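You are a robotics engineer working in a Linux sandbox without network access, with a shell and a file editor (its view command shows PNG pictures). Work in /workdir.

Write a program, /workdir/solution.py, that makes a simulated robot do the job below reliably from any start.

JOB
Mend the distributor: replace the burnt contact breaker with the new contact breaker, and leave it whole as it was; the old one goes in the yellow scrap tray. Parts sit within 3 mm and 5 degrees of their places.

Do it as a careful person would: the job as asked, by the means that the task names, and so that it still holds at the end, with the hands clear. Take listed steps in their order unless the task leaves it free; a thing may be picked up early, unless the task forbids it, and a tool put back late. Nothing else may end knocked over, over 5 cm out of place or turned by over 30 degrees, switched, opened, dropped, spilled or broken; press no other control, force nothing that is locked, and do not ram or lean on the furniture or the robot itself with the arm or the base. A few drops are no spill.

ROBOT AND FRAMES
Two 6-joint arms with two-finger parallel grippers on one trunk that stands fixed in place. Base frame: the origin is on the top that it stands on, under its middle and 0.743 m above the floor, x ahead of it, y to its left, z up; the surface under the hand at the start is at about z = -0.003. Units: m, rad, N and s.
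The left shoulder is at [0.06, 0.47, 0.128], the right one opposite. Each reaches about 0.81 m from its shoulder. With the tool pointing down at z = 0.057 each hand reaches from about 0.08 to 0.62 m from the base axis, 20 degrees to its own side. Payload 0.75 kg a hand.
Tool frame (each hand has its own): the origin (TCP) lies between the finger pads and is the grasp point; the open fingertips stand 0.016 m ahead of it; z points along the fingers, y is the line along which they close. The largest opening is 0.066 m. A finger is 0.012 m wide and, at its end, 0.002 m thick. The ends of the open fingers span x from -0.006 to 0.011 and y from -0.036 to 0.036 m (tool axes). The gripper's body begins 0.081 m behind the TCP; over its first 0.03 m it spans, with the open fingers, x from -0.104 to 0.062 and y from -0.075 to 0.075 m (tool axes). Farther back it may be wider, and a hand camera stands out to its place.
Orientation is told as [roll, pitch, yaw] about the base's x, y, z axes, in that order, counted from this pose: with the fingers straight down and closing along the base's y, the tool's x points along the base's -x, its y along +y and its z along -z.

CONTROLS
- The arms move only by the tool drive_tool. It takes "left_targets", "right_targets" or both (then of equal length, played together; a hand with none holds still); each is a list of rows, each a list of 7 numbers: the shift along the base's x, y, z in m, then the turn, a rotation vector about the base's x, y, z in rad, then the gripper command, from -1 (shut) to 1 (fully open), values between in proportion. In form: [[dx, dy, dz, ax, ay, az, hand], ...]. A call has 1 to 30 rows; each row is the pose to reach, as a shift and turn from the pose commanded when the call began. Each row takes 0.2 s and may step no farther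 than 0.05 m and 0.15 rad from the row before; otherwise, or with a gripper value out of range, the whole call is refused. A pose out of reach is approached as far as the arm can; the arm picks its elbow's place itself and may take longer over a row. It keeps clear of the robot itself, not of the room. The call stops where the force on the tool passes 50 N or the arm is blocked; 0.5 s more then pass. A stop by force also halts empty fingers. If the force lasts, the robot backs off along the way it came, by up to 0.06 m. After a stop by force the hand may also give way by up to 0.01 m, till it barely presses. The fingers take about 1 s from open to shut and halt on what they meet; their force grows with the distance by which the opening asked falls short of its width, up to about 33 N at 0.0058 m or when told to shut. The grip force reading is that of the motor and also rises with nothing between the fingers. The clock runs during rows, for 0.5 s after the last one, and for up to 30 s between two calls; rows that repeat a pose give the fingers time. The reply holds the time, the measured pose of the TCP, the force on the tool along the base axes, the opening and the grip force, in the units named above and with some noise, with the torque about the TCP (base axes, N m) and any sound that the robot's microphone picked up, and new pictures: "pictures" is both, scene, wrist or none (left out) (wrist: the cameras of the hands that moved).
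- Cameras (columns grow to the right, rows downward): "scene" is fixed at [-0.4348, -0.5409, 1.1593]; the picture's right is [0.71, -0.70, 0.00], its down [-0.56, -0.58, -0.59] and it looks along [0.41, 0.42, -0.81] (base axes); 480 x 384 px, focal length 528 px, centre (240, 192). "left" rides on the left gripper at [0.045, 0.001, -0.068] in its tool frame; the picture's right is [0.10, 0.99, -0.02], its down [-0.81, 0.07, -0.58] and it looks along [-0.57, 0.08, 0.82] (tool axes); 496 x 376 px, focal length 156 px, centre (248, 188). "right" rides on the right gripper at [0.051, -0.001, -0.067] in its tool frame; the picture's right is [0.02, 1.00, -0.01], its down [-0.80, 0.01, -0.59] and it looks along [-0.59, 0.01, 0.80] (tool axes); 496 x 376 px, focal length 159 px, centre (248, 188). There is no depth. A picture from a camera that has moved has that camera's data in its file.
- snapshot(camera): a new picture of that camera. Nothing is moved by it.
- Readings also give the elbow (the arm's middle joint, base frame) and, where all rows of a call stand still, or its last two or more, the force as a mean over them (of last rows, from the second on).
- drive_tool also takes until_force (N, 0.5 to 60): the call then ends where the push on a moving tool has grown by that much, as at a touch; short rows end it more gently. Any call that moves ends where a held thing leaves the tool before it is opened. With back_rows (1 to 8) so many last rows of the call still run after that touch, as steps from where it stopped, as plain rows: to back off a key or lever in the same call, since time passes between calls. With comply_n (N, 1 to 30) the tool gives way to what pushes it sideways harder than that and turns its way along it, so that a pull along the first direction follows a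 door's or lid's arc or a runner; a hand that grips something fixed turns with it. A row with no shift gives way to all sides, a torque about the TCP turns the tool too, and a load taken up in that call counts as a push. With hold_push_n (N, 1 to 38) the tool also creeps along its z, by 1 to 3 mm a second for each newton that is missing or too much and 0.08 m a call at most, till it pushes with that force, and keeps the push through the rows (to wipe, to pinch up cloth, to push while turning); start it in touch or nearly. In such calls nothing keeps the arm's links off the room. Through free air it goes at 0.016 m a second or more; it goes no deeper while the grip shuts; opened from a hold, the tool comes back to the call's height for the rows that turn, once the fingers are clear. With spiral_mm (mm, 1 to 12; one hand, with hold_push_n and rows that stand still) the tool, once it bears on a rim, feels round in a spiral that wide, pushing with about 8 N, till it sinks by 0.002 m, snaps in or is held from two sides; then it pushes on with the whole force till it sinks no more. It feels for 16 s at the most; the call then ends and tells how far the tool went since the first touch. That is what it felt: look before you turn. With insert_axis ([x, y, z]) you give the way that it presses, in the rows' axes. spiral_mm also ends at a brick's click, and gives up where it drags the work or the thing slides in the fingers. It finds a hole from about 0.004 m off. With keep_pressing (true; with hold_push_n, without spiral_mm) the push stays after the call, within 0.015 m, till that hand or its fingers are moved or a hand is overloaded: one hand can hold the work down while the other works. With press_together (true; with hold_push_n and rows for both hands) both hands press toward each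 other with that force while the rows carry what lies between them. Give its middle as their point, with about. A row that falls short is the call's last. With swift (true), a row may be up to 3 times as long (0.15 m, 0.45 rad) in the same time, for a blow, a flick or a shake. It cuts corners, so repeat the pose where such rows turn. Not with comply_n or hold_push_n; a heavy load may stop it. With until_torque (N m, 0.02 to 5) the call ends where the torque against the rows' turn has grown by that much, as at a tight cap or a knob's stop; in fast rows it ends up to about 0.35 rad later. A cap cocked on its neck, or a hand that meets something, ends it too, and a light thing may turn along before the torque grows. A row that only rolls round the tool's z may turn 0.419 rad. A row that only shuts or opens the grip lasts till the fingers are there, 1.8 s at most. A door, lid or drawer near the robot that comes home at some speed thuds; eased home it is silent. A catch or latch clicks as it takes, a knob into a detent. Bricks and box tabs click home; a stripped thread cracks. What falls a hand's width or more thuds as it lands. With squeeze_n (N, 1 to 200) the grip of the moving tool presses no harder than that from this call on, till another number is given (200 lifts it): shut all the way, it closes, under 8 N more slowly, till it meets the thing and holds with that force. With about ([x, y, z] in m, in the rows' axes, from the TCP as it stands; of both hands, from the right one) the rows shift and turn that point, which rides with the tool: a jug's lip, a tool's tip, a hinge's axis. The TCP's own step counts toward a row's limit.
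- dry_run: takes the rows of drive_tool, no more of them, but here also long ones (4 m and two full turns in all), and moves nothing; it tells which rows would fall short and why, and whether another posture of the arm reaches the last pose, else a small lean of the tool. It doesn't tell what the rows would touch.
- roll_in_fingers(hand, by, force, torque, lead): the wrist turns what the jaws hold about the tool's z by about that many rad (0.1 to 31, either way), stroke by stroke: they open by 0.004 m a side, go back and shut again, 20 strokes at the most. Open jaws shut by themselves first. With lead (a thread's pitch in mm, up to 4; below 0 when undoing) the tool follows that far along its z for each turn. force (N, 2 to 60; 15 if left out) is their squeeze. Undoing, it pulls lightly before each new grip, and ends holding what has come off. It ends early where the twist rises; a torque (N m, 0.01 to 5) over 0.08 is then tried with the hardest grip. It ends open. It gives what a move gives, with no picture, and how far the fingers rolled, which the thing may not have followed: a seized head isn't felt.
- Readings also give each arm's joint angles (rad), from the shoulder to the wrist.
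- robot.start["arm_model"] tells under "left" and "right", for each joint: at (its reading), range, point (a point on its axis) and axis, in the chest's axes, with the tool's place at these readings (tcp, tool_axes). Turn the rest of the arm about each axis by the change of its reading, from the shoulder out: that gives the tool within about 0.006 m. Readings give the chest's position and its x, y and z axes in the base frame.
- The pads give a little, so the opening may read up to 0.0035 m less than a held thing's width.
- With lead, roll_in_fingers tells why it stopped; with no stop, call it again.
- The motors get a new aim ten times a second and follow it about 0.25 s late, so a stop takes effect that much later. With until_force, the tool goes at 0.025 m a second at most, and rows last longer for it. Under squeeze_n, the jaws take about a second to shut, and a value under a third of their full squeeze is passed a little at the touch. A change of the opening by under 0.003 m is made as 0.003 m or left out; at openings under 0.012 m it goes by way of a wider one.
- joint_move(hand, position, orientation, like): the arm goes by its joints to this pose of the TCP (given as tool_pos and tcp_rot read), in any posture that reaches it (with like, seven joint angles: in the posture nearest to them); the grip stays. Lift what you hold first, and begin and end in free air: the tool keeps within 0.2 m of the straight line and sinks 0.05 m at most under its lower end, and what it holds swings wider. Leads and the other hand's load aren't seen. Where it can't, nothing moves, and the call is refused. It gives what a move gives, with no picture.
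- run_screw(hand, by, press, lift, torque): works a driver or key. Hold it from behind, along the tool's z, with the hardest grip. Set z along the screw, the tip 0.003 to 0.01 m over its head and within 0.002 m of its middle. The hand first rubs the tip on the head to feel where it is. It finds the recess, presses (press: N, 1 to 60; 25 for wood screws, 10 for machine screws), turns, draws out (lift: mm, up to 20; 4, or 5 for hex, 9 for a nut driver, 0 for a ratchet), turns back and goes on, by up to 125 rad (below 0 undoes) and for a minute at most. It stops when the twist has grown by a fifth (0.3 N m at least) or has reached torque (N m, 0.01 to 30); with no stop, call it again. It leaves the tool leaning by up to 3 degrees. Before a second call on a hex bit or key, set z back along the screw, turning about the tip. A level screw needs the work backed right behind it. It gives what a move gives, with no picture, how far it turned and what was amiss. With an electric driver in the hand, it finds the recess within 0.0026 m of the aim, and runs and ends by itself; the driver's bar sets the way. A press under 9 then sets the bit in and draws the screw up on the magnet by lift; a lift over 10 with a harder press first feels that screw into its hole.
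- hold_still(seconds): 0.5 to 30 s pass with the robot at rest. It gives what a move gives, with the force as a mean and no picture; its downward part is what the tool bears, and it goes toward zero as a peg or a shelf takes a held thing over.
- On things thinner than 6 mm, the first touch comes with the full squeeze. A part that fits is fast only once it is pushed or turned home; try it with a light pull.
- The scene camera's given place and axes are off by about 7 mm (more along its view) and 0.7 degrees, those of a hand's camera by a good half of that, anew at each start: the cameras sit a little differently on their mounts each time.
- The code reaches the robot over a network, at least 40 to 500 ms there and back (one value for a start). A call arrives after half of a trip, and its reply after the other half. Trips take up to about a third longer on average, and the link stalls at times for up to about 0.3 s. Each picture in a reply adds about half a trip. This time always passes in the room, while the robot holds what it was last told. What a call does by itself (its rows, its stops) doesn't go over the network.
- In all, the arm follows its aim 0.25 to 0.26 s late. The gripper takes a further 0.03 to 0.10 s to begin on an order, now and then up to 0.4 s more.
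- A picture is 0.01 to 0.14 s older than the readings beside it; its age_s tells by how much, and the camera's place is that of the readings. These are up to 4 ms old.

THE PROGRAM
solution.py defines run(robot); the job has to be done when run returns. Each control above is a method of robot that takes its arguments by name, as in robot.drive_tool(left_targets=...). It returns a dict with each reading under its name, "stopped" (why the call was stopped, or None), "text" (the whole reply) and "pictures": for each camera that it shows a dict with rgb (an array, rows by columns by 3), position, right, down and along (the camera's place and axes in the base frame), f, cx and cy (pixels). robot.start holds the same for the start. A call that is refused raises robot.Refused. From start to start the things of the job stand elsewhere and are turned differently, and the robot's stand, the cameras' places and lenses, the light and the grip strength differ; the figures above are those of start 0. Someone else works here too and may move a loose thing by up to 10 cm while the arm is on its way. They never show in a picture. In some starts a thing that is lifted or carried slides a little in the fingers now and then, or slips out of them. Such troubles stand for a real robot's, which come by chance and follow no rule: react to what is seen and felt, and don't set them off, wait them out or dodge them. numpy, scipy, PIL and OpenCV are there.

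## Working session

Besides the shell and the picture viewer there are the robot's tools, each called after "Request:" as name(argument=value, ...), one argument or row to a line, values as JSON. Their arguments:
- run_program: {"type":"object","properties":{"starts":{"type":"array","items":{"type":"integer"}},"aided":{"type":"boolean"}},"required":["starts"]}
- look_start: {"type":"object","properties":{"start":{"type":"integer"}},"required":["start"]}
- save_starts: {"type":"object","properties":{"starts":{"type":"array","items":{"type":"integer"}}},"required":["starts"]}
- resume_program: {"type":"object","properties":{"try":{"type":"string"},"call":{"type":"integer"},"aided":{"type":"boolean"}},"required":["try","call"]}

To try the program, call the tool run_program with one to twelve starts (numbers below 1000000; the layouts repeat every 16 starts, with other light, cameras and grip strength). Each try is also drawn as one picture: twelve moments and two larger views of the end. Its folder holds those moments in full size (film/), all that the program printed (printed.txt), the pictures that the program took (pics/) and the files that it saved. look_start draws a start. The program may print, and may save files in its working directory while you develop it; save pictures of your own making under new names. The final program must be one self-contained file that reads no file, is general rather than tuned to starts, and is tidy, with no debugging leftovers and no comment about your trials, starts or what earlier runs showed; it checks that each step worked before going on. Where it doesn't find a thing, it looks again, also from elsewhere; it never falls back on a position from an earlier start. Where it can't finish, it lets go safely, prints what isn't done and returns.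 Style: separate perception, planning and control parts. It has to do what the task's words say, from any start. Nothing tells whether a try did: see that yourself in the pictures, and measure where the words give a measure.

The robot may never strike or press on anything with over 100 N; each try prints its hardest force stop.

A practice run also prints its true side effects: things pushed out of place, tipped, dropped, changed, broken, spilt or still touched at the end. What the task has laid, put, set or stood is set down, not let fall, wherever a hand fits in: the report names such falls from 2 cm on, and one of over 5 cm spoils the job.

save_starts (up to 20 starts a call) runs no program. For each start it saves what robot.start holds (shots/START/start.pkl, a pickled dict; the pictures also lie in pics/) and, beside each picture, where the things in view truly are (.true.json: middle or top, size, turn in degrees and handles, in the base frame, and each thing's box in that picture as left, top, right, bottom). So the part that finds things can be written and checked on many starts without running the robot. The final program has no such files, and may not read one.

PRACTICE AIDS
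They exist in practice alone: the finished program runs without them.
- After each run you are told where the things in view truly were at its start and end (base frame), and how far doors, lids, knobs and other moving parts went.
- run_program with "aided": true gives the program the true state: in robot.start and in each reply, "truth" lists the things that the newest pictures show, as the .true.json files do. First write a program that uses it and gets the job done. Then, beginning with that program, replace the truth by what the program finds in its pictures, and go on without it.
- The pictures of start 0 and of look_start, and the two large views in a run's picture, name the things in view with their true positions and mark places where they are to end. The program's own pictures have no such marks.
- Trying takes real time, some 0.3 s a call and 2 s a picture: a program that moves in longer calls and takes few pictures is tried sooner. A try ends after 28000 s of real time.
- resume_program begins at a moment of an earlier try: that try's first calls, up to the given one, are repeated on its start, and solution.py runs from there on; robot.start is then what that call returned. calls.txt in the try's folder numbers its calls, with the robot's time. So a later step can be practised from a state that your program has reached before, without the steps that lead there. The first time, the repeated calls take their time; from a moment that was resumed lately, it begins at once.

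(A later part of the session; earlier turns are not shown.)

```bash
cd /workdir && ls && wc -l src/* && cat build.py solution.py
```

```text
__pycache__
an1.py
ba0.py
build.py
dev.py
ex.py
lib0.py
pics
plot.py
prog.py
runs
shots
solution.py
src
start0
t1.py
t2.py
t3.py
t4.py
t5.py
t6.py
tile.py
view
vis.py
  108 src/00_head.py
   79 src/10_model.py
  135 src/15_shapes.py
  201 src/20_calib.py
   78 src/30_fit.py
   24 src/50_plan.py
   79 src/60_control.py
  704 total
import glob
open('/workdir/prog.py','w').write(''.join(open(f).read() for f in sorted(glob.glob('/workdir/src/*.py'))).rstrip('\n')+'\n')
import sys; sys.path.insert(0,'/workdir')
from ex import *
@wrap_run
def run(robot):
    print(robot.start.keys(), robot.start['left_tool_pos'])
    (A,B),k=restore('008_start6/s1',robot); print(A.reply['left_tool_pos']); c=k['cap']; c=c.at(c.frame@pose(axes=rot_z(-np.pi/2))); s=c.scale; table=k['table']
    r,f=fit_edges(Thing(ROTOR,shifted(c.frame,UP*.0285*s),s),k['V1'],leeway(2,2,.01,2))
    G=pointing_down(r.to_world([3.4,0,17]),heading(r.frame))
    A.move(at_height(G,.19)); A.settle(shifted(G,UP*.022)); A.move(G,pace=.003); VH=[A.look()]
    grip(A,0); VH.append(A.look()); pull(A,.024)
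    A.move(shifted(G,UP*.05),pace=.01); VH.append(A.look())
    P=pointing_down([.03,.19,table+.017*s],-1.57)
    A.move(at_height(P,G[2,3]+.05)); assert A.opening>.01; A.move(shifted(P,UP*.03)); A.settle(shifted(P,UP*.006)); pull(A,-.009,.002); VH.append(A.look())
    grip(A,.04); A.move(at_height(P,.05)); VT=[A.look()]; A.move(at_height(P,.2)); grip(A,.066); show(robot)
    V2=orbit(A,c.position,.175)
    sh,f=fit_edges(Thing(SHIELD,shifted(c.frame,UP*.0036*s),s),V2,leeway(2,2,.01,.01)); print(sh.position/MM,f)
    G=pointing_down(sh.to_world([3.4,0,25]),heading(r.frame))
    A.move(at_height(G,.175)); A.settle(shifted(G,UP*.019)); A.move(G,pace=.003); VH.append(A.look()); print(difference(A.tool,G)*1000)
    grip(A,0,squeeze_n=15); VH.append(A.look()); pull(A,.018)
    A.move(shifted(G,UP*.07),pace=.005); VH.append(A.look())
    P=pointing_down([.02,.28,table+.025*s],-1.57)
    A.move(at_height(P,G[2,3]+.07)); assert A.opening>.01; A.move(shifted(P,UP*.03)); A.settle(shifted(P,UP*.006)); pull(A,-.009,.002); VH.append(A.look())
    grip(A,.066); A.move(at_height(P,.07)); VT.append(A.look()); A.move(at_height(P,.2)); 
    V3=orbit(A,c.position,.17)+orbit(A,c.position,.135,(1.3,.8,0,-.8,-1.6,-2.4,-3.1,-4))
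    A.move(at_height(A.tool,.18))
    show(robot)
    save('s2',robot,(A,B),V2=V2,V3=V3,VH=VH,VT=VT,truth=robot.truth,cap=c,table=table)
```

```bash
cd /workdir && cat src/00_head.py src/10_model.py src/15_shapes.py
```

```text
"""Replace the contact breaker of an ignition distributor.

The arms first calibrate themselves from their own pictures.  Cap, rotor arm and dust
shield are then taken off and parked, the burnt breaker is laid in the scrap tray, the
new one is set on its pins, and shield, rotor and cap go back on.

Parts of this file: geometry, robot model, perception, planning, control, job.
"""
import functools
import itertools

import cv2
import numpy as np
from scipy import ndimage
from scipy.linalg import block_diag
from scipy.spatial import ConvexHull
from scipy.spatial.transform import Rotation

MM = 0.001
DEG = np.pi / 180
UP = np.array([0.0, 0.0, 1.0])


class StepFailed(Exception):
    """A step of the job did not work out."""


# ======================================================================================
# Geometry: poses are 4 x 4 matrices
# ======================================================================================

def rotation(vector):
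    return Rotation.from_rotvec(vector).as_matrix()


def rotation_vector(matrix):
    return Rotation.from_matrix(matrix).as_rotvec()


def rot_y(angle):
    c, s = np.cos(angle), np.sin(angle)
    return np.array([[c, 0, s], [0, 1, 0], [-s, 0, c]])


def rot_z(angle):
    c, s = np.cos(angle), np.sin(angle)
    return np.array([[c, -s, 0], [s, c, 0], [0, 0, 1]])


def pose(position=(0, 0, 0), axes=np.eye(3)):
    frame = np.eye(4)
    frame[:3, :3], frame[:3, 3] = axes, position
    return frame


def inverse(frame):
    return pose(-frame[:3, :3].T @ frame[:3, 3], frame[:3, :3].T)


def apply(frame, points):
    return np.asarray(points, float) @ frame[:3, :3].T + frame[:3, 3]


def shifted(frame, shift):
    return pose(frame[:3, 3] + shift, frame[:3, :3])


def at_height(frame, height):
    return shifted(frame, UP * (height - frame[2, 3]))


def difference(target, frame):
    """Shift and turn, in base axes, that take `frame` to `target`."""
    return np.r_[target[:3, 3] - frame[:3, 3], rotation_vector(target[:3, :3] @ frame[:3, :3].T)]


def displaced(frame, step):
    return pose(frame[:3, 3] + step[:3], rotation(step[3:6]) @ frame[:3, :3])


def wrap(angle, period=2 * np.pi):
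    return (angle + period / 2) % period - period / 2


def unit(vectors):
    return vectors / np.maximum(np.linalg.norm(vectors, axis=-1, keepdims=True), 1e-12)


def heading(frame):
    """Turn of a frame about the vertical, read from its y axis."""
    return np.arctan2(-frame[0, 1], frame[1, 1])


def tilt(frame):
    return np.arccos(np.clip(frame[2, 2], -1, 1))


def pointing_down(position, yaw, lean=(0, 0, 0)):
    """Tool pose with the fingers down, turned by `yaw` and then by the vector `lean`."""
    return pose(position, rotation(lean) @ rot_z(yaw) @ np.diag([-1.0, 1.0, -1.0]))


def cross_matrices(v):
    zero = np.zeros(len(v))
    return np.stack([zero, -v[:, 2], v[:, 1], v[:, 2], zero, -v[:, 0],
                     -v[:, 1], v[:, 0], zero], 1).reshape(-1, 3, 3)


# ======================================================================================
# Robot model
# ======================================================================================

class Kinematics:
    """One arm: waist, shoulder, elbow and a spherical wrist, with its calibration."""

    def __init__(self, start, hand):
        model = start["arm_model"][hand]
        real = [i for i, axis in enumerate(model["axis"]) if np.any(axis)]
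        chest = UP * start["chest position"][2]
        points = np.array(model["point"])[real] + chest
        tool = pose(np.array(model["tcp"]) + chest, np.array(model["tool_axes"]).T)
        self.shoulder = points[1]
        self.lengths = np.linalg.norm(np.diff([*points[[1, 2, 4]], tool[:3, 3]], axis=0), axis=1)
        joints = self.joints(tool)
        sense = np.sign(np.sum(self.jacobian(joints)[3:].T * np.array(model["axis"])[real], 1))
        room = (np.array(model["range"]) - np.array(model["at"])[:, None])[real]
        self.limits = np.sort(joints[:, None] + sense[:, None] * room, axis=1)
        self.nominal_mount = inverse(read_tool(start, hand)) @ read_camera(start["pictures"][hand])
        self.errors = np.zeros(12)  # six encoder offsets, then the camera's shift and turn

    def chain(self, q):
        """Elbow, wrist centre, tool pose and joint axes."""
        waist = rot_z(q[0])
        forearm = waist @ rot_y(q[1] + q[2]) @ rot_z(q[3])
        tool = forearm @ rot_y(q[4]) @ rot_z(q[5])
        elbow = self.shoulder + self.lengths[0] * (waist @ rot_y(q[1]))[:, 2]
        wrist = elbow + self.lengths[1] * forearm[:, 2]
        axes = np.array([UP, waist[:, 1], waist[:, 1], forearm[:, 2], forearm[:, 1], tool[:, 2]])
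        return elbow, wrist, pose(wrist + self.lengths[2] * tool[:, 2], tool), axes

    def tool(self, q):
        return self.chain(q)[2]

    def jacobian(self, q):
        elbow, wrist, tool, axes = self.chain(q)
        pivots = np.array([self.shoulder, self.shoulder, elbow, wrist, wrist, wrist])
        return np.vstack([np.cross(axes, tool[:3, 3] - pivots).T, axes.T])

    def joints(self, tool):
        """Joint angles for a tool pose; the elbow is straight where it is too far away."""
        upper, fore, hand = self.lengths
        reach = tool[:3, 3] - hand * tool[:3, 2] - self.shoulder
        waist = np.arctan2(reach[1], reach[0])
        elbow = np.arccos(np.clip((reach @ reach - upper ** 2 - fore ** 2) / (2 * upper * fore), -1, 1))
        shoulder = (np.arctan2(np.hypot(*reach[:2]), reach[2])
                    - np.arctan2(fore * np.sin(elbow), upper + fore * np.cos(elbow)))
        w = (rot_z(waist) @ rot_y(shoulder + elbow)).T @ tool[:3, :3]
        return np.array([waist, shoulder, elbow, np.arctan2(w[1, 2], w[0, 2]),
                         np.arccos(np.clip(w[2, 2], -1, 1)), np.arctan2(w[2, 1], -w[2, 0])])

    @property
    def offsets(self):
        return self.errors[:6]

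    def camera(self, read_joints, errors=None):
        """True pose of the hand's camera at these joint readings."""
        errors = self.errors if errors is None else errors
        return self.tool(read_joints + errors[:6]) @ displaced(self.nominal_mount, errors[6:])

    def margin(self, tool):
        """How far (rad) the arm stays from its joint stops and singular postures."""
        q = self.joints(tool)
        read = q - self.offsets
        return min(np.min(read - self.limits[:, 0]), np.min(self.limits[:, 1] - read),
                   q[2] - 0.25, q[4] - 0.2, 1.5 - abs(q[3]))


def read_tool(reply, hand):
    axes = Rotation.from_euler("xyz", reply[hand + "_tcp_rot"]).as_matrix()
    return pose(reply[hand + "_tool_pos"], axes @ np.diag([-1.0, 1.0, -1.0]))


def read_camera(picture):
    axes = np.array([picture["right"], picture["down"], picture["along"]]).T
    return pose(picture["position"], Rotation.from_matrix(axes).as_matrix())


# ======================================================================================
# Shapes of the parts and of the fingers, in millimetres
# ======================================================================================

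EDGE_SPACING = 1.0
SKIN = 0.15  # rays may graze a solid this deeply without being hidden by it


def line_samples(a, b):
    """Points along a straight edge, with its direction."""
    count = int(np.linalg.norm(b - a) / EDGE_SPACING)
    points = a + np.outer((np.arange(count) + 0.5) / max(count, 1), b - a)
    return np.c_[points, np.tile(unit(b - a), (count, 1))]


class Round:
    """An upright cylinder or cone, perhaps with a bore."""

    def __init__(self, paint, radius, low, high, at=(0, 0), top_radius=None, bore=0):
        self.paint, self.low, self.high, self.bore = paint, low, high, bore
        self.at = np.array(at, float)
        self.radii = radius, top_radius or radius

    def rim(self, radius, height):
        angle = np.linspace(0, 2 * np.pi, int(2 * np.pi * radius / EDGE_SPACING), endpoint=False)
        c, s = np.cos(angle), np.sin(angle)
        return np.c_[self.at + radius * np.c_[c, s], np.full(len(c), height), -s, c, 0 * c]

    def edges(self, eye):
        found = [self.rim(self.radii[1], self.high), self.rim(self.bore, self.high)]
        if self.high - self.low > 1:
            found.append(self.rim(self.radii[0], self.low))
        towards = eye[:2] - self.at
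        flare = (self.radii[1] - self.radii[0]) / (self.high - self.low)
        cosine = (self.radii[0] + flare * (eye[2] - self.low)) / max(np.hypot(*towards), 1e-6)
        for side in (-1, 1) if abs(cosine) < 1 else ():
            angle = np.arctan2(towards[1], towards[0]) + side * np.arccos(cosine)
            out = np.array([np.cos(angle), np.sin(angle)])
            found.append(line_samples(np.r_[self.at + self.radii[0] * out, self.low],
                                      np.r_[self.at + self.radii[1] * out, self.high]))
        return np.vstack(found)

    def entry(self, eye, rays):
        """Multiple of each ray at which it enters the solid; infinite where it misses."""
        start, radius = eye[:2] - self.at, min(self.radii) - SKIN
        a, b = np.sum(rays[:, :2] ** 2, 1) + 1e-12, rays[:, :2] @ start
        half = np.sqrt(np.maximum(b * b - a * (start @ start - radius ** 2), 0))
        ends = (np.array([[self.low + SKIN], [self.high - SKIN]]) - eye[2]) / (rays[:, 2] + 1e-12)
        enter, leave = np.maximum((-b - half) / a, ends.min(0)), np.minimum((half - b) / a, ends.max(0))
        return np.where((enter < leave) & (leave > 0), enter, np.inf)


class Loft:
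    """A convex solid between two outlines with matching corners."""

    def __init__(self, paint, first, second):
        self.paint = paint
        first, second = np.array(first, float), np.array(second, float)
        self.planes = ConvexHull(np.vstack([first, second])).equations
        pairs = [*zip(first, np.roll(first, 1, 0)), *zip(second, np.roll(second, 1, 0)), *zip(first, second)]
        self.samples = np.vstack([line_samples(a, b) for a, b in pairs])

    def edges(self, eye):
        return self.samples

    def entry(self, eye, rays):
        slope = rays @ self.planes[:, :3].T + 1e-12
        reach = -(self.planes[:, :3] @ eye + self.planes[:, 3] + SKIN) / slope
        enter = np.where(slope < 0, reach, -np.inf).max(1)
        leave = np.where(slope > 0, reach, np.inf).min(1)
        return np.where((enter < leave) & (leave > 0), enter, np.inf)


def block(paint, x, y, z):
    corners = [(x[0], y[0]), (x[1], y[0]), (x[1], y[1]), (x[0], y[1])]
    return Loft(paint, *([(*corner, level) for corner in corners] for level in z))


class Thing:
    """Solids at a pose, with a size factor."""

    def __init__(self, solids, frame, scale=1.0):
        self.solids, self.frame, self.scale = solids, frame, scale

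    @property
    def position(self):
        return self.frame[:3, 3]

    def at(self, frame):
        return Thing(self.solids, frame, self.scale)

    def to_world(self, points):
        return apply(self.frame, np.asarray(points, float) * self.scale * MM)

    def to_local(self, points):
        return apply(inverse(self.frame), points) / (self.scale * MM)

    def entries(self, eye, points):
        """For each solid, the share of the way from the eye to each point at which it is met."""
        eye = self.to_local(eye)
        rays = self.to_local(points) - eye
        return np.array([solid.entry(eye, rays) for solid in self.solids])

    def visible_edges(self, view, others=()):
        """Points on the edges that this view shows, and the edges' directions."""
        samples = np.vstack([solid.edges(self.to_local(view.eye)) for solid in self.solids])
        points, directions = self.to_world(samples[:, :3]), samples[:, 3:] @ self.frame[:3, :3].T
        shown = view.contains(points)
        for thing in (self, *others):
            shown[shown] = thing.entries(view.eye, points[shown]).min(0) > 1
        return points[shown], directions[shown]


TOWERS = [((0, 0), 77.4)] + [((13.7 * a, 13.7 * b), 70.0) for a in (-1, 1) for b in (-1, 1)]
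CAP = ([Round("cap", 35.8, 0, 31.5), Round("cap", 27.1, 31.5, 54.8)]
       + [Round("cap", 5.9, 54.8, top - 0.8, at) for at, top in TOWERS]
       + [Round("brass", 3.7, top - 0.8, top, at) for at, top in TOWERS])
ROTOR = [Round("black", 10.7, 0, 19.0), block("black", (8, 19.2), (-4.2, 4.2), (10.6, 19.0)),
         block("brass", (-2.5, 22.0), (-2.6, 2.6), (19.0, 19.9))]
SHIELD = [Round("cream", 27.0, 0, 22.1)]

FINGER_BLADE = [(8.3, 15, 1.0), (-1.4, 15, 1.0), (-11.5, -56, 14), (25.3, -43, 11.5)]  # x, z, thickness
FINGER_ROOT = [(25.3, -43, 11.5), (-11.5, -56, 14), (-11, -75, 30), (27, -75, 30), (34, -54, 24), (33, -49, 18)]


def finger(outline, side, opening):
    inner = opening / MM / 2
    return Loft("black", [(x, side * inner, z) for x, z, _ in outline],
                [(x, side * (inner + thickness), z) for x, z, thickness in outline])


def fingers(tool, opening, outlines=(FINGER_BLADE, FINGER_ROOT)):
    return Thing([finger(outline, side, opening) for outline in outlines for side in (-1, 1)], tool)
```

```bash
cd /workdir && cat src/20_calib.py src/30_fit.py src/50_plan.py src/60_control.py
```

```text
# ======================================================================================
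# Perception: pictures and self-calibration
# ======================================================================================

class View:
    """A picture of a hand camera, with the joint readings at which it was taken."""

    def __init__(self, kin, picture, opening):
        self.kin = kin
        self.rgb = np.ascontiguousarray(picture["rgb"], dtype=np.uint8)
        self.focal = picture["f"]
        self.centre = np.array([picture["cx"], picture["cy"]]) - 0.5
        self.opening = opening
        self.read_joints = kin.joints(read_camera(picture) @ inverse(kin.nominal_mount))
        self.locate()

    def locate(self):
        """Take the camera's and the tool's pose from the present calibration."""
        self.camera = self.kin.camera(self.read_joints)
        self.tool = self.kin.tool(self.read_joints + self.kin.offsets)
        self.eye = self.camera[:3, 3]
        self.fingers = fingers(self.tool, self.opening)

    def project(self, points):
        local = (np.asarray(points) - self.eye) @ self.camera[:3, :3]
        return local[..., :2] / np.maximum(local[..., 2:], 1e-3) * self.focal + self.centre

    def rays(self, pixels):
        flat = (np.asarray(pixels, float) - self.centre) / self.focal
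        return np.concatenate([flat, np.ones_like(flat[..., :1])], -1) @ self.camera[:3, :3].T

    def on_level(self, pixels, height):
        """Where the rays through these pixels meet a horizontal plane."""
        rays = self.rays(pixels)
        return self.eye + rays * (height - self.eye[2]) / np.minimum(rays[..., 2:], -1e-3)

    def contains(self, points, border=4):
        pixels = self.project(points)
        ahead = (np.asarray(points) - self.eye) @ self.camera[:3, 2] > 0.01
        return ahead & np.all((pixels > border) & (pixels < np.array(self.rgb.shape[1::-1]) - 1 - border), -1)

    def colours(self, pixels):
        """Interpolated colours at an array of rows by columns of pixel positions."""
        pixels = pixels.astype(np.float32)
        return cv2.remap(self.smooth, pixels[..., 0], pixels[..., 1], cv2.INTER_CUBIC,
                         borderMode=cv2.BORDER_REPLICATE)

    def smooth(self):
        return cv2.GaussianBlur(self.rgb.astype(np.float32), (0, 0), 0.6)

    def finger_mask(self):
        """Pixels in which the hand's own fingers show, with a margin."""
        height, width = self.rgb.shape[:2]
        grid = np.stack(np.meshgrid(np.arange(2, width, 4), np.arange(2, height, 4)), -1)
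        hidden = self.fingers.entries(self.eye, self.eye + self.rays(grid).reshape(-1, 3)).min(0) < 1
        coarse = ndimage.binary_dilation(hidden.reshape(grid.shape[:2]), iterations=3)
        return cv2.resize(np.uint8(coarse), (width, height), interpolation=cv2.INTER_NEAREST) > 0


class Calibrator:
    """Bundle adjustment of encoder offsets and camera mounts on natural features."""

    PRIOR = np.r_[np.array([0.7, 0.7, 0.7, 2.5, 2.5, 2.5]) * DEG, [4 * MM] * 3, [0.4 * DEG] * 3]
    JITTER = np.r_[[0.15 * MM] * 3, [0.02 * DEG] * 3]
    PIXEL_NOISE = 0.3

    def __init__(self, kinematics):
        self.kinematics = list(kinematics)
        self.sift = cv2.SIFT_create(nfeatures=900, contrastThreshold=0.012, enable_precise_upscale=True)
        self.views, self.features, self.links = [], [], []
        self.cloud = np.zeros((0, 3))

    def add(self, view):
        """Match a new picture against all earlier ones."""
        grey = cv2.cvtColor(view.rgb, cv2.COLOR_RGB2GRAY)
        keys, descriptors = self.sift.detectAndCompute(grey, np.uint8(~view.finger_mask()))
        if len(keys) < 20:
            return
        spots = (np.array([key.pt for key in keys]) - view.centre) / view.focal
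        descriptors = np.sqrt(descriptors / descriptors.sum(1, keepdims=True))
        for index, (old_spots, old_descriptors) in enumerate(self.features):
            new, old = self._match(descriptors, old_descriptors)
            if len(new) < 18:
                continue
            _, good = cv2.findEssentialMat(spots[new], old_spots[old], np.eye(3),
                                           cv2.RANSAC, 0.99, 0.8 / view.focal, 200)
            if good is not None and good.sum() >= 16:
                good = good.ravel() > 0
                self.links += [((len(self.views), a), (index, b)) for a, b in zip(new[good], old[good])]
        self.views.append(view)
        self.features.append((spots, descriptors))

    @staticmethod
    def _match(first, second):
        likeness = first @ second.T
        rows, best = np.arange(len(first)), likeness.argmax(1)
        runner_up, winner = np.partition(likeness, -2, axis=1)[:, -2:].T
        clear = (likeness.argmax(0)[best] == rows) & (1 - winner < 0.6 * (1 - runner_up))
        return rows[clear], best[clear]

    def _tracks(self):
        """View index, point index and image position of every observation."""
        parent = {}

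        def root(node):
            while parent.setdefault(node, node) != node:
                parent[node] = parent[parent[node]]
                node = parent[node]
            return node

        for a, b in self.links:
            parent[root(a)] = root(b)
        groups = {}
        for node in list(parent):
            groups.setdefault(root(node), []).append(node)
        tracks = [g for g in groups.values() if len(g) >= 3 and len({v for v, _ in g}) == len(g)]
        if len(tracks) < 40:
            raise StepFailed("too few features to calibrate the arms")
        rows = np.array([(v, n, *self.features[v][0][k]) for n, g in enumerate(tracks) for v, k in g])
        return rows[:, 0].astype(int), rows[:, 1].astype(int), rows[:, 2:]

    @staticmethod
    def _triangulate(cameras, point, spots):
        rays = unit(np.einsum("nij,nj->ni", cameras[:, :3, :3], np.c_[spots, np.ones(len(spots))]))
        eyes = cameras[:, :3, 3]
        across = np.eye(3) - rays[:, :, None] * rays[:, None]
        a, b = np.zeros((point.max() + 1, 3, 3)), np.zeros((point.max() + 1, 3))
        np.add.at(a, point, across + 1e-4 * np.eye(3))
        np.add.at(b, point, np.einsum("nij,nj->ni", across, eyes) + 1e-4 * (eyes + rays))
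        return np.linalg.solve(a, b[..., None])[..., 0]

    def _reduced_system(self, cameras, cloud, view, point, spots, softness):
        """Normal equations for the camera poses, with the points eliminated."""
        focal = np.array([v.focal for v in self.views])[view]
        axes, sight = cameras[view, :3, :3], cloud[point] - cameras[view, :3, 3]
        local = np.einsum("nji,nj->ni", axes, sight)
        depth = np.maximum(local[:, 2:], 0.01)
        residual = (local[:, :2] / depth - spots) * focal[:, None]
        miss = np.linalg.norm(residual, axis=1)
        weight = (local[:, 2] > 0.02) / np.hypot(1, miss / softness) / self.PIXEL_NOISE
        lens = np.concatenate([np.eye(2) / depth[:, None], (-local[:, :2] / depth ** 2)[..., None]], 2)
        by_point = lens @ axes.transpose(0, 2, 1) * (focal * weight)[:, None, None]
        by_camera = np.concatenate([-by_point, by_point @ cross_matrices(sight)], 2)
        residual = residual * weight[:, None]
        n_views, n_points = len(cameras), len(cloud)
        cc, pp = np.zeros((n_views, 6, 6)), np.tile(10 * np.eye(3), (n_points, 1, 1))
        c_pull, p_pull = np.zeros((n_views, 6)), np.zeros((n_points, 3))
        np.add.at(cc, view, by_camera.transpose(0, 2, 1) @ by_camera)
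        np.add.at(pp, point, by_point.transpose(0, 2, 1) @ by_point)
        np.add.at(c_pull, view, np.einsum("nij,ni->nj", by_camera, residual))
        np.add.at(p_pull, point, np.einsum("nij,ni->nj", by_point, residual))
        cp = np.zeros((n_views, 6, n_points, 3))
        cp[view, :, point, :] = by_camera.transpose(0, 2, 1) @ by_point
        cp, pp_inverse = cp.reshape(-1, n_points, 3), np.linalg.inv(pp)
        gain = np.einsum("anj,njk->ank", cp, pp_inverse).reshape(6 * n_views, -1)
        cp = cp.reshape(6 * n_views, -1)

        def point_step(camera_step):
            return -np.einsum("nij,nj->ni", pp_inverse, p_pull + (camera_step @ cp).reshape(-1, 3))

        spread = np.sqrt(np.trace(pp_inverse, axis1=1, axis2=2))
        return block_diag(*cc) - gain @ cp.T, c_pull.ravel() - gain @ p_pull.ravel(), point_step, miss, spread

    def _sensitivity(self):
        """Change of every camera pose with the arms' errors and with its own reading noise."""
        by_errors = np.zeros((len(self.views), 6, len(self.kinematics), 12))
        for n, view in enumerate(self.views):
            for k, nudge in enumerate(1e-5 * np.eye(12)):
                nudged = view.kin.camera(view.read_joints, view.kin.errors + nudge)
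                by_errors[n, :, self.kinematics.index(view.kin), k] = difference(nudged, view.camera) / 1e-5
        return np.hstack([by_errors.reshape(6 * len(self.views), -1), np.eye(6 * len(self.views))])

    def solve(self):
        """Update the arms' calibration and the cloud of well-measured points."""
        view, point, spots = self._tracks()
        jitter = np.zeros((len(self.views), 6))
        stiffness = np.r_[np.tile(self.PRIOR, len(self.kinematics)), np.tile(self.JITTER, len(self.views))] ** -2
        for round_, softness in enumerate([12, 10, 8, 6, 4, 3, 2, 1.5, 1, 1, 0.7, 0.5, 0.5, 0.5, 0.5, 0.5]):
            cameras = np.array([displaced(v.camera, j) for v, j in zip(self.views, jitter)])
            if round_ in (0, 2, 4, 6, 9):
                cloud = self._triangulate(cameras[view], point, spots)
                chain = self._sensitivity()
            hessian, pull, point_step, miss, spread = self._reduced_system(
                cameras, cloud, view, point, spots, softness)
            state = np.r_[np.ravel([kin.errors for kin in self.kinematics]), jitter.ravel()]
            step = -np.linalg.solve(chain.T @ hessian @ chain + np.diag(stiffness),
                                    chain.T @ pull + stiffness * state)
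            cloud = cloud + point_step(chain @ step)
            for n, kin in enumerate(self.kinematics):
                kin.errors = kin.errors + step[12 * n:12 * n + 12]
            jitter += step[12 * len(self.kinematics):].reshape(-1, 6)
            for v in self.views:
                v.locate()
        if np.median(miss) > 0.8:
            raise StepFailed("the calibration of the arms does not fit the pictures")
        self.jitter = jitter
        share = np.bincount(point, miss < 1.0) / np.bincount(point)
        self.cloud = cloud[(spread < 4 * MM) & (share > 0.75)]


# ======================================================================================
# Perception: fitting shapes to pictures
# ======================================================================================

FAINT_EDGE = 5.0  # colour change a pixel at which an edge counts half


def edge_normals(view, points, directions):
    """Pixels of edge points, the edges' normals there, and how long a piece each stands for."""
    pixels = view.project(points)
    along = view.project(points + MM * directions) - pixels
    return pixels, unit(along)[:, ::-1] * [1, -1], np.minimum(np.linalg.norm(along, axis=1) / 1.5, 1)


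def edge_profiles(view, pixels, normals, offsets):
    """Contrast across each edge, at these offsets along its normal."""
    spots = pixels[:, None] + np.r_[offsets[0] - 0.5, offsets, offsets[-1] + 0.5][:, None] * normals[:, None]
    along = (normals[:, ::-1] * [0.7, -0.7])[:, None]
    colours = (view.colours(spots - along) + view.colours(spots + along)) / 2
    return np.linalg.norm(colours[:, 2:] - colours[:, :-2], axis=2)


def nearest_edges(view, pixels, normals, reach):
    """Distance to the likeliest edge along each normal, and how far it can be trusted."""
    offsets = np.arange(-np.ceil(2 * reach + 2), np.ceil(2 * reach + 2) + 0.1, 0.5)
    contrast = edge_profiles(view, pixels, normals, offsets)
    before, here, after = contrast[:, :-2], contrast[:, 1:-1], contrast[:, 2:]
    place = offsets[1:-1] + 0.25 * (after - before) / np.maximum(2 * here - before - after, 1e-6)
    trust = ((here >= before) & (here > after)) * here ** 2 / (here ** 2 + FAINT_EDGE ** 2)
    trust = trust * (0.5 + 0.5 * here / (here + 5 * FAINT_EDGE)) / (1 + (place / reach) ** 2) ** 2
    trust *= (here / (ndimage.maximum_filter1d(here, 13, axis=1) + 1e-6)) ** 2  # halos of sharpened edges
    best = np.arange(len(pixels)), trust.argmax(1)
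    return np.clip(place[best], offsets[0], offsets[-1]), trust[best]


def edge_sensitivity(view, points, normals):
    """Pixels by which each point moves along its normal for a metre along each base axis."""
    local = (points - view.eye) @ view.camera[:3, :3]
    in_camera = np.c_[normals, -np.sum(normals * local[:, :2], 1) / local[:, 2]]
    return in_camera * view.focal / local[:, 2:] @ view.camera[:3, :3].T


def fit_edges(thing, views, spread, others=(), reaches=(4, 3, 2, 1.5, 1, 1, 1), prior=None, own_fingers=True):
    """Move a thing until its edges lie on those of the pictures.

    `spread` tells how far it may be from `prior`: shift and turn along the prior's axes,
    and relative size.  Returns the thing and the share of its edges that were found.
    """
    prior = prior or thing
    axes = block_diag(prior.frame[:3, :3], prior.frame[:3, :3], 1)
    stiffness = axes @ np.diag(np.maximum(spread, 1e-7) ** -2.0) @ axes.T
    found = 0.0
    for reach in reaches:
        hessian = stiffness.copy()
        pull = stiffness @ np.r_[difference(prior.frame, thing.frame), np.log(prior.scale / thing.scale)]
        found, expected = 0.0, 1e-6
        for view in views:
            points, directions = thing.visible_edges(view, [*others, view.fingers] if own_fingers else others)
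            if len(points) == 0:
                continue
            pixels, normals, lengths = edge_normals(view, points, directions)
            offsets, trust = nearest_edges(view, pixels, normals, reach)
            by_shift, lever = edge_sensitivity(view, points, normals), points - thing.position
            rows = np.c_[by_shift, np.cross(lever, by_shift), np.sum(lever * by_shift, 1)]
            weighted = rows.T * trust * lengths / reach ** 2
            hessian, pull = hessian + weighted @ rows, pull + weighted @ offsets
            found, expected = found + trust @ lengths, expected + lengths.sum()
        step = np.linalg.solve(hessian, pull)
        thing = Thing(thing.solids, displaced(thing.frame, step), thing.scale * np.exp(step[6]))
        found /= expected
    return thing, found


def leeway(side, height, lean, turn, size=0.0):
    """Spread for `fit_edges`, from millimetres and degrees."""
    return np.array([side * MM, side * MM, height * MM, lean * DEG, lean * DEG, turn * DEG, size])


# ======================================================================================
# Planning
# ======================================================================================

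def straight_path(kin, start, end, pace, swing=0.12):
    """Joint angles that lead the tool along a line, rolling within the wrist's range."""
    first, last = kin.tool(start), kin.tool(end)
    count = max(1, int(np.ceil(np.linalg.norm(last[:3, 3] - first[:3, 3]) / pace)),
                int(np.ceil(abs(end[5] - start[5]) / swing)))
    while True:
        path = []
        for share in np.linspace(0, 1, count + 1):
            blend = (1 - share) * first + share * last
            along = unit(blend[:3, 2])
            across = unit(np.cross(along, [1, 0, 0]))
            q = kin.joints(pose(blend[:3, 3], np.c_[np.cross(across, along), across, along]))
            q[5] = (1 - share) * start[5] + share * end[5]
            path.append(q)
        tools = [kin.tool(q) for q in path]
        if max(np.linalg.norm(difference(a, b)[3:]) for a, b in zip(tools[1:], tools)) <= swing + 0.01:
            return path[1:]
        count += 1 + count // 4


# ======================================================================================
# Control
# ======================================================================================

FULL_OPENING = 0.066


class Arm:
    """Drives one arm in calibrated coordinates, and makes up for the play of its joints."""

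    def __init__(self, robot, hand):
        self.robot, self.hand = robot, hand
        self.side = 1 if hand == "left" else -1
        self.kin = Kinematics(robot.start, hand)
        self._note(robot.start)
        self.command = self.read_joints.copy()  # where the motors are believed to aim
        self.lag = np.zeros(6)                  # usual lead of that aim over the readings
        self.aimed_opening = FULL_OPENING

    def _note(self, reply):
        self.reply = reply
        self.read_joints = self.kin.joints(read_tool(reply, self.hand))
        self.opening = reply[self.hand + "_gripper_width"]
        self.force = np.array(reply[self.hand + "_contact_force"])

    @property
    def joints(self):
        return self.read_joints + self.kin.offsets

    @property
    def tool(self):
        return self.kin.tool(self.joints)

    def look(self):
        reply = self.robot.snapshot(camera=self.hand)
        return View(self.kin, reply["pictures"][self.hand], self.opening)

    def play(self, commands, **options):
        """Aim the motors at these joint angles, one after the other."""
        grip = float(np.clip(2 * self.aimed_opening / FULL_OPENING - 1, -1, 1))
        for first in range(0, len(commands), 30):
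            batch, origin = commands[first:first + 30], self.kin.tool(self.command)
            rows = [[*map(float, difference(self.kin.tool(q), origin)), grip] for q in batch]
            self._note(self.robot.drive_tool(**{self.hand + "_targets": rows}, **options))
            self.command = np.array(batch[-1])
            if self.reply["stopped"] or "out of reach" in self.reply["text"]:
                self.command = self.read_joints + self.lag
                return False
        return True

    def aim_for(self, joints):
        return joints - self.kin.offsets + self.lag

    def move(self, target, pace=0.03, **options):
        """Go along a straight line, to within some millimetres."""
        start = self.command - self.lag + self.kin.offsets
        path = straight_path(self.kin, start, self.kin.joints(target), pace)
        return self.play([self.aim_for(q) for q in path], **options)

    def settle(self, target, tolerance=0.5 * MM, tries=8):
        """Come to rest close to `target`, with every joint loaded as for a descent."""
        goal = self.kin.joints(target)
        sink = np.linalg.solve(self.kin.jacobian(goal), np.r_[target[:3, 2], 0, 0, 0])
        run_up = np.array([0.012, 0.035, 0.020, -0.025, 0.025, 0.025])
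        run_up[[2, 4]] *= np.sign(sink[[2, 4]])
        for attempt in range(tries):
            aim = self.aim_for(goal)
            if not self.play([aim - share * run_up for share in (1, 1, 0.7, 0.4, 0.2, 0)]):
                return False
            miss = difference(target, self.tool)
            print('   settle', attempt, miss[:3] / MM, miss[3:] / DEG)
            if (np.hypot(*miss[:2]) < tolerance and abs(miss[2]) < 2 * tolerance
                    and np.linalg.norm(miss[3:]) < 0.8 * DEG):
                self.lag = self.command - self.read_joints
                return True
            self.lag = self.lag + (goal - self.joints) / min(attempt + 1, 3)
        return False
```

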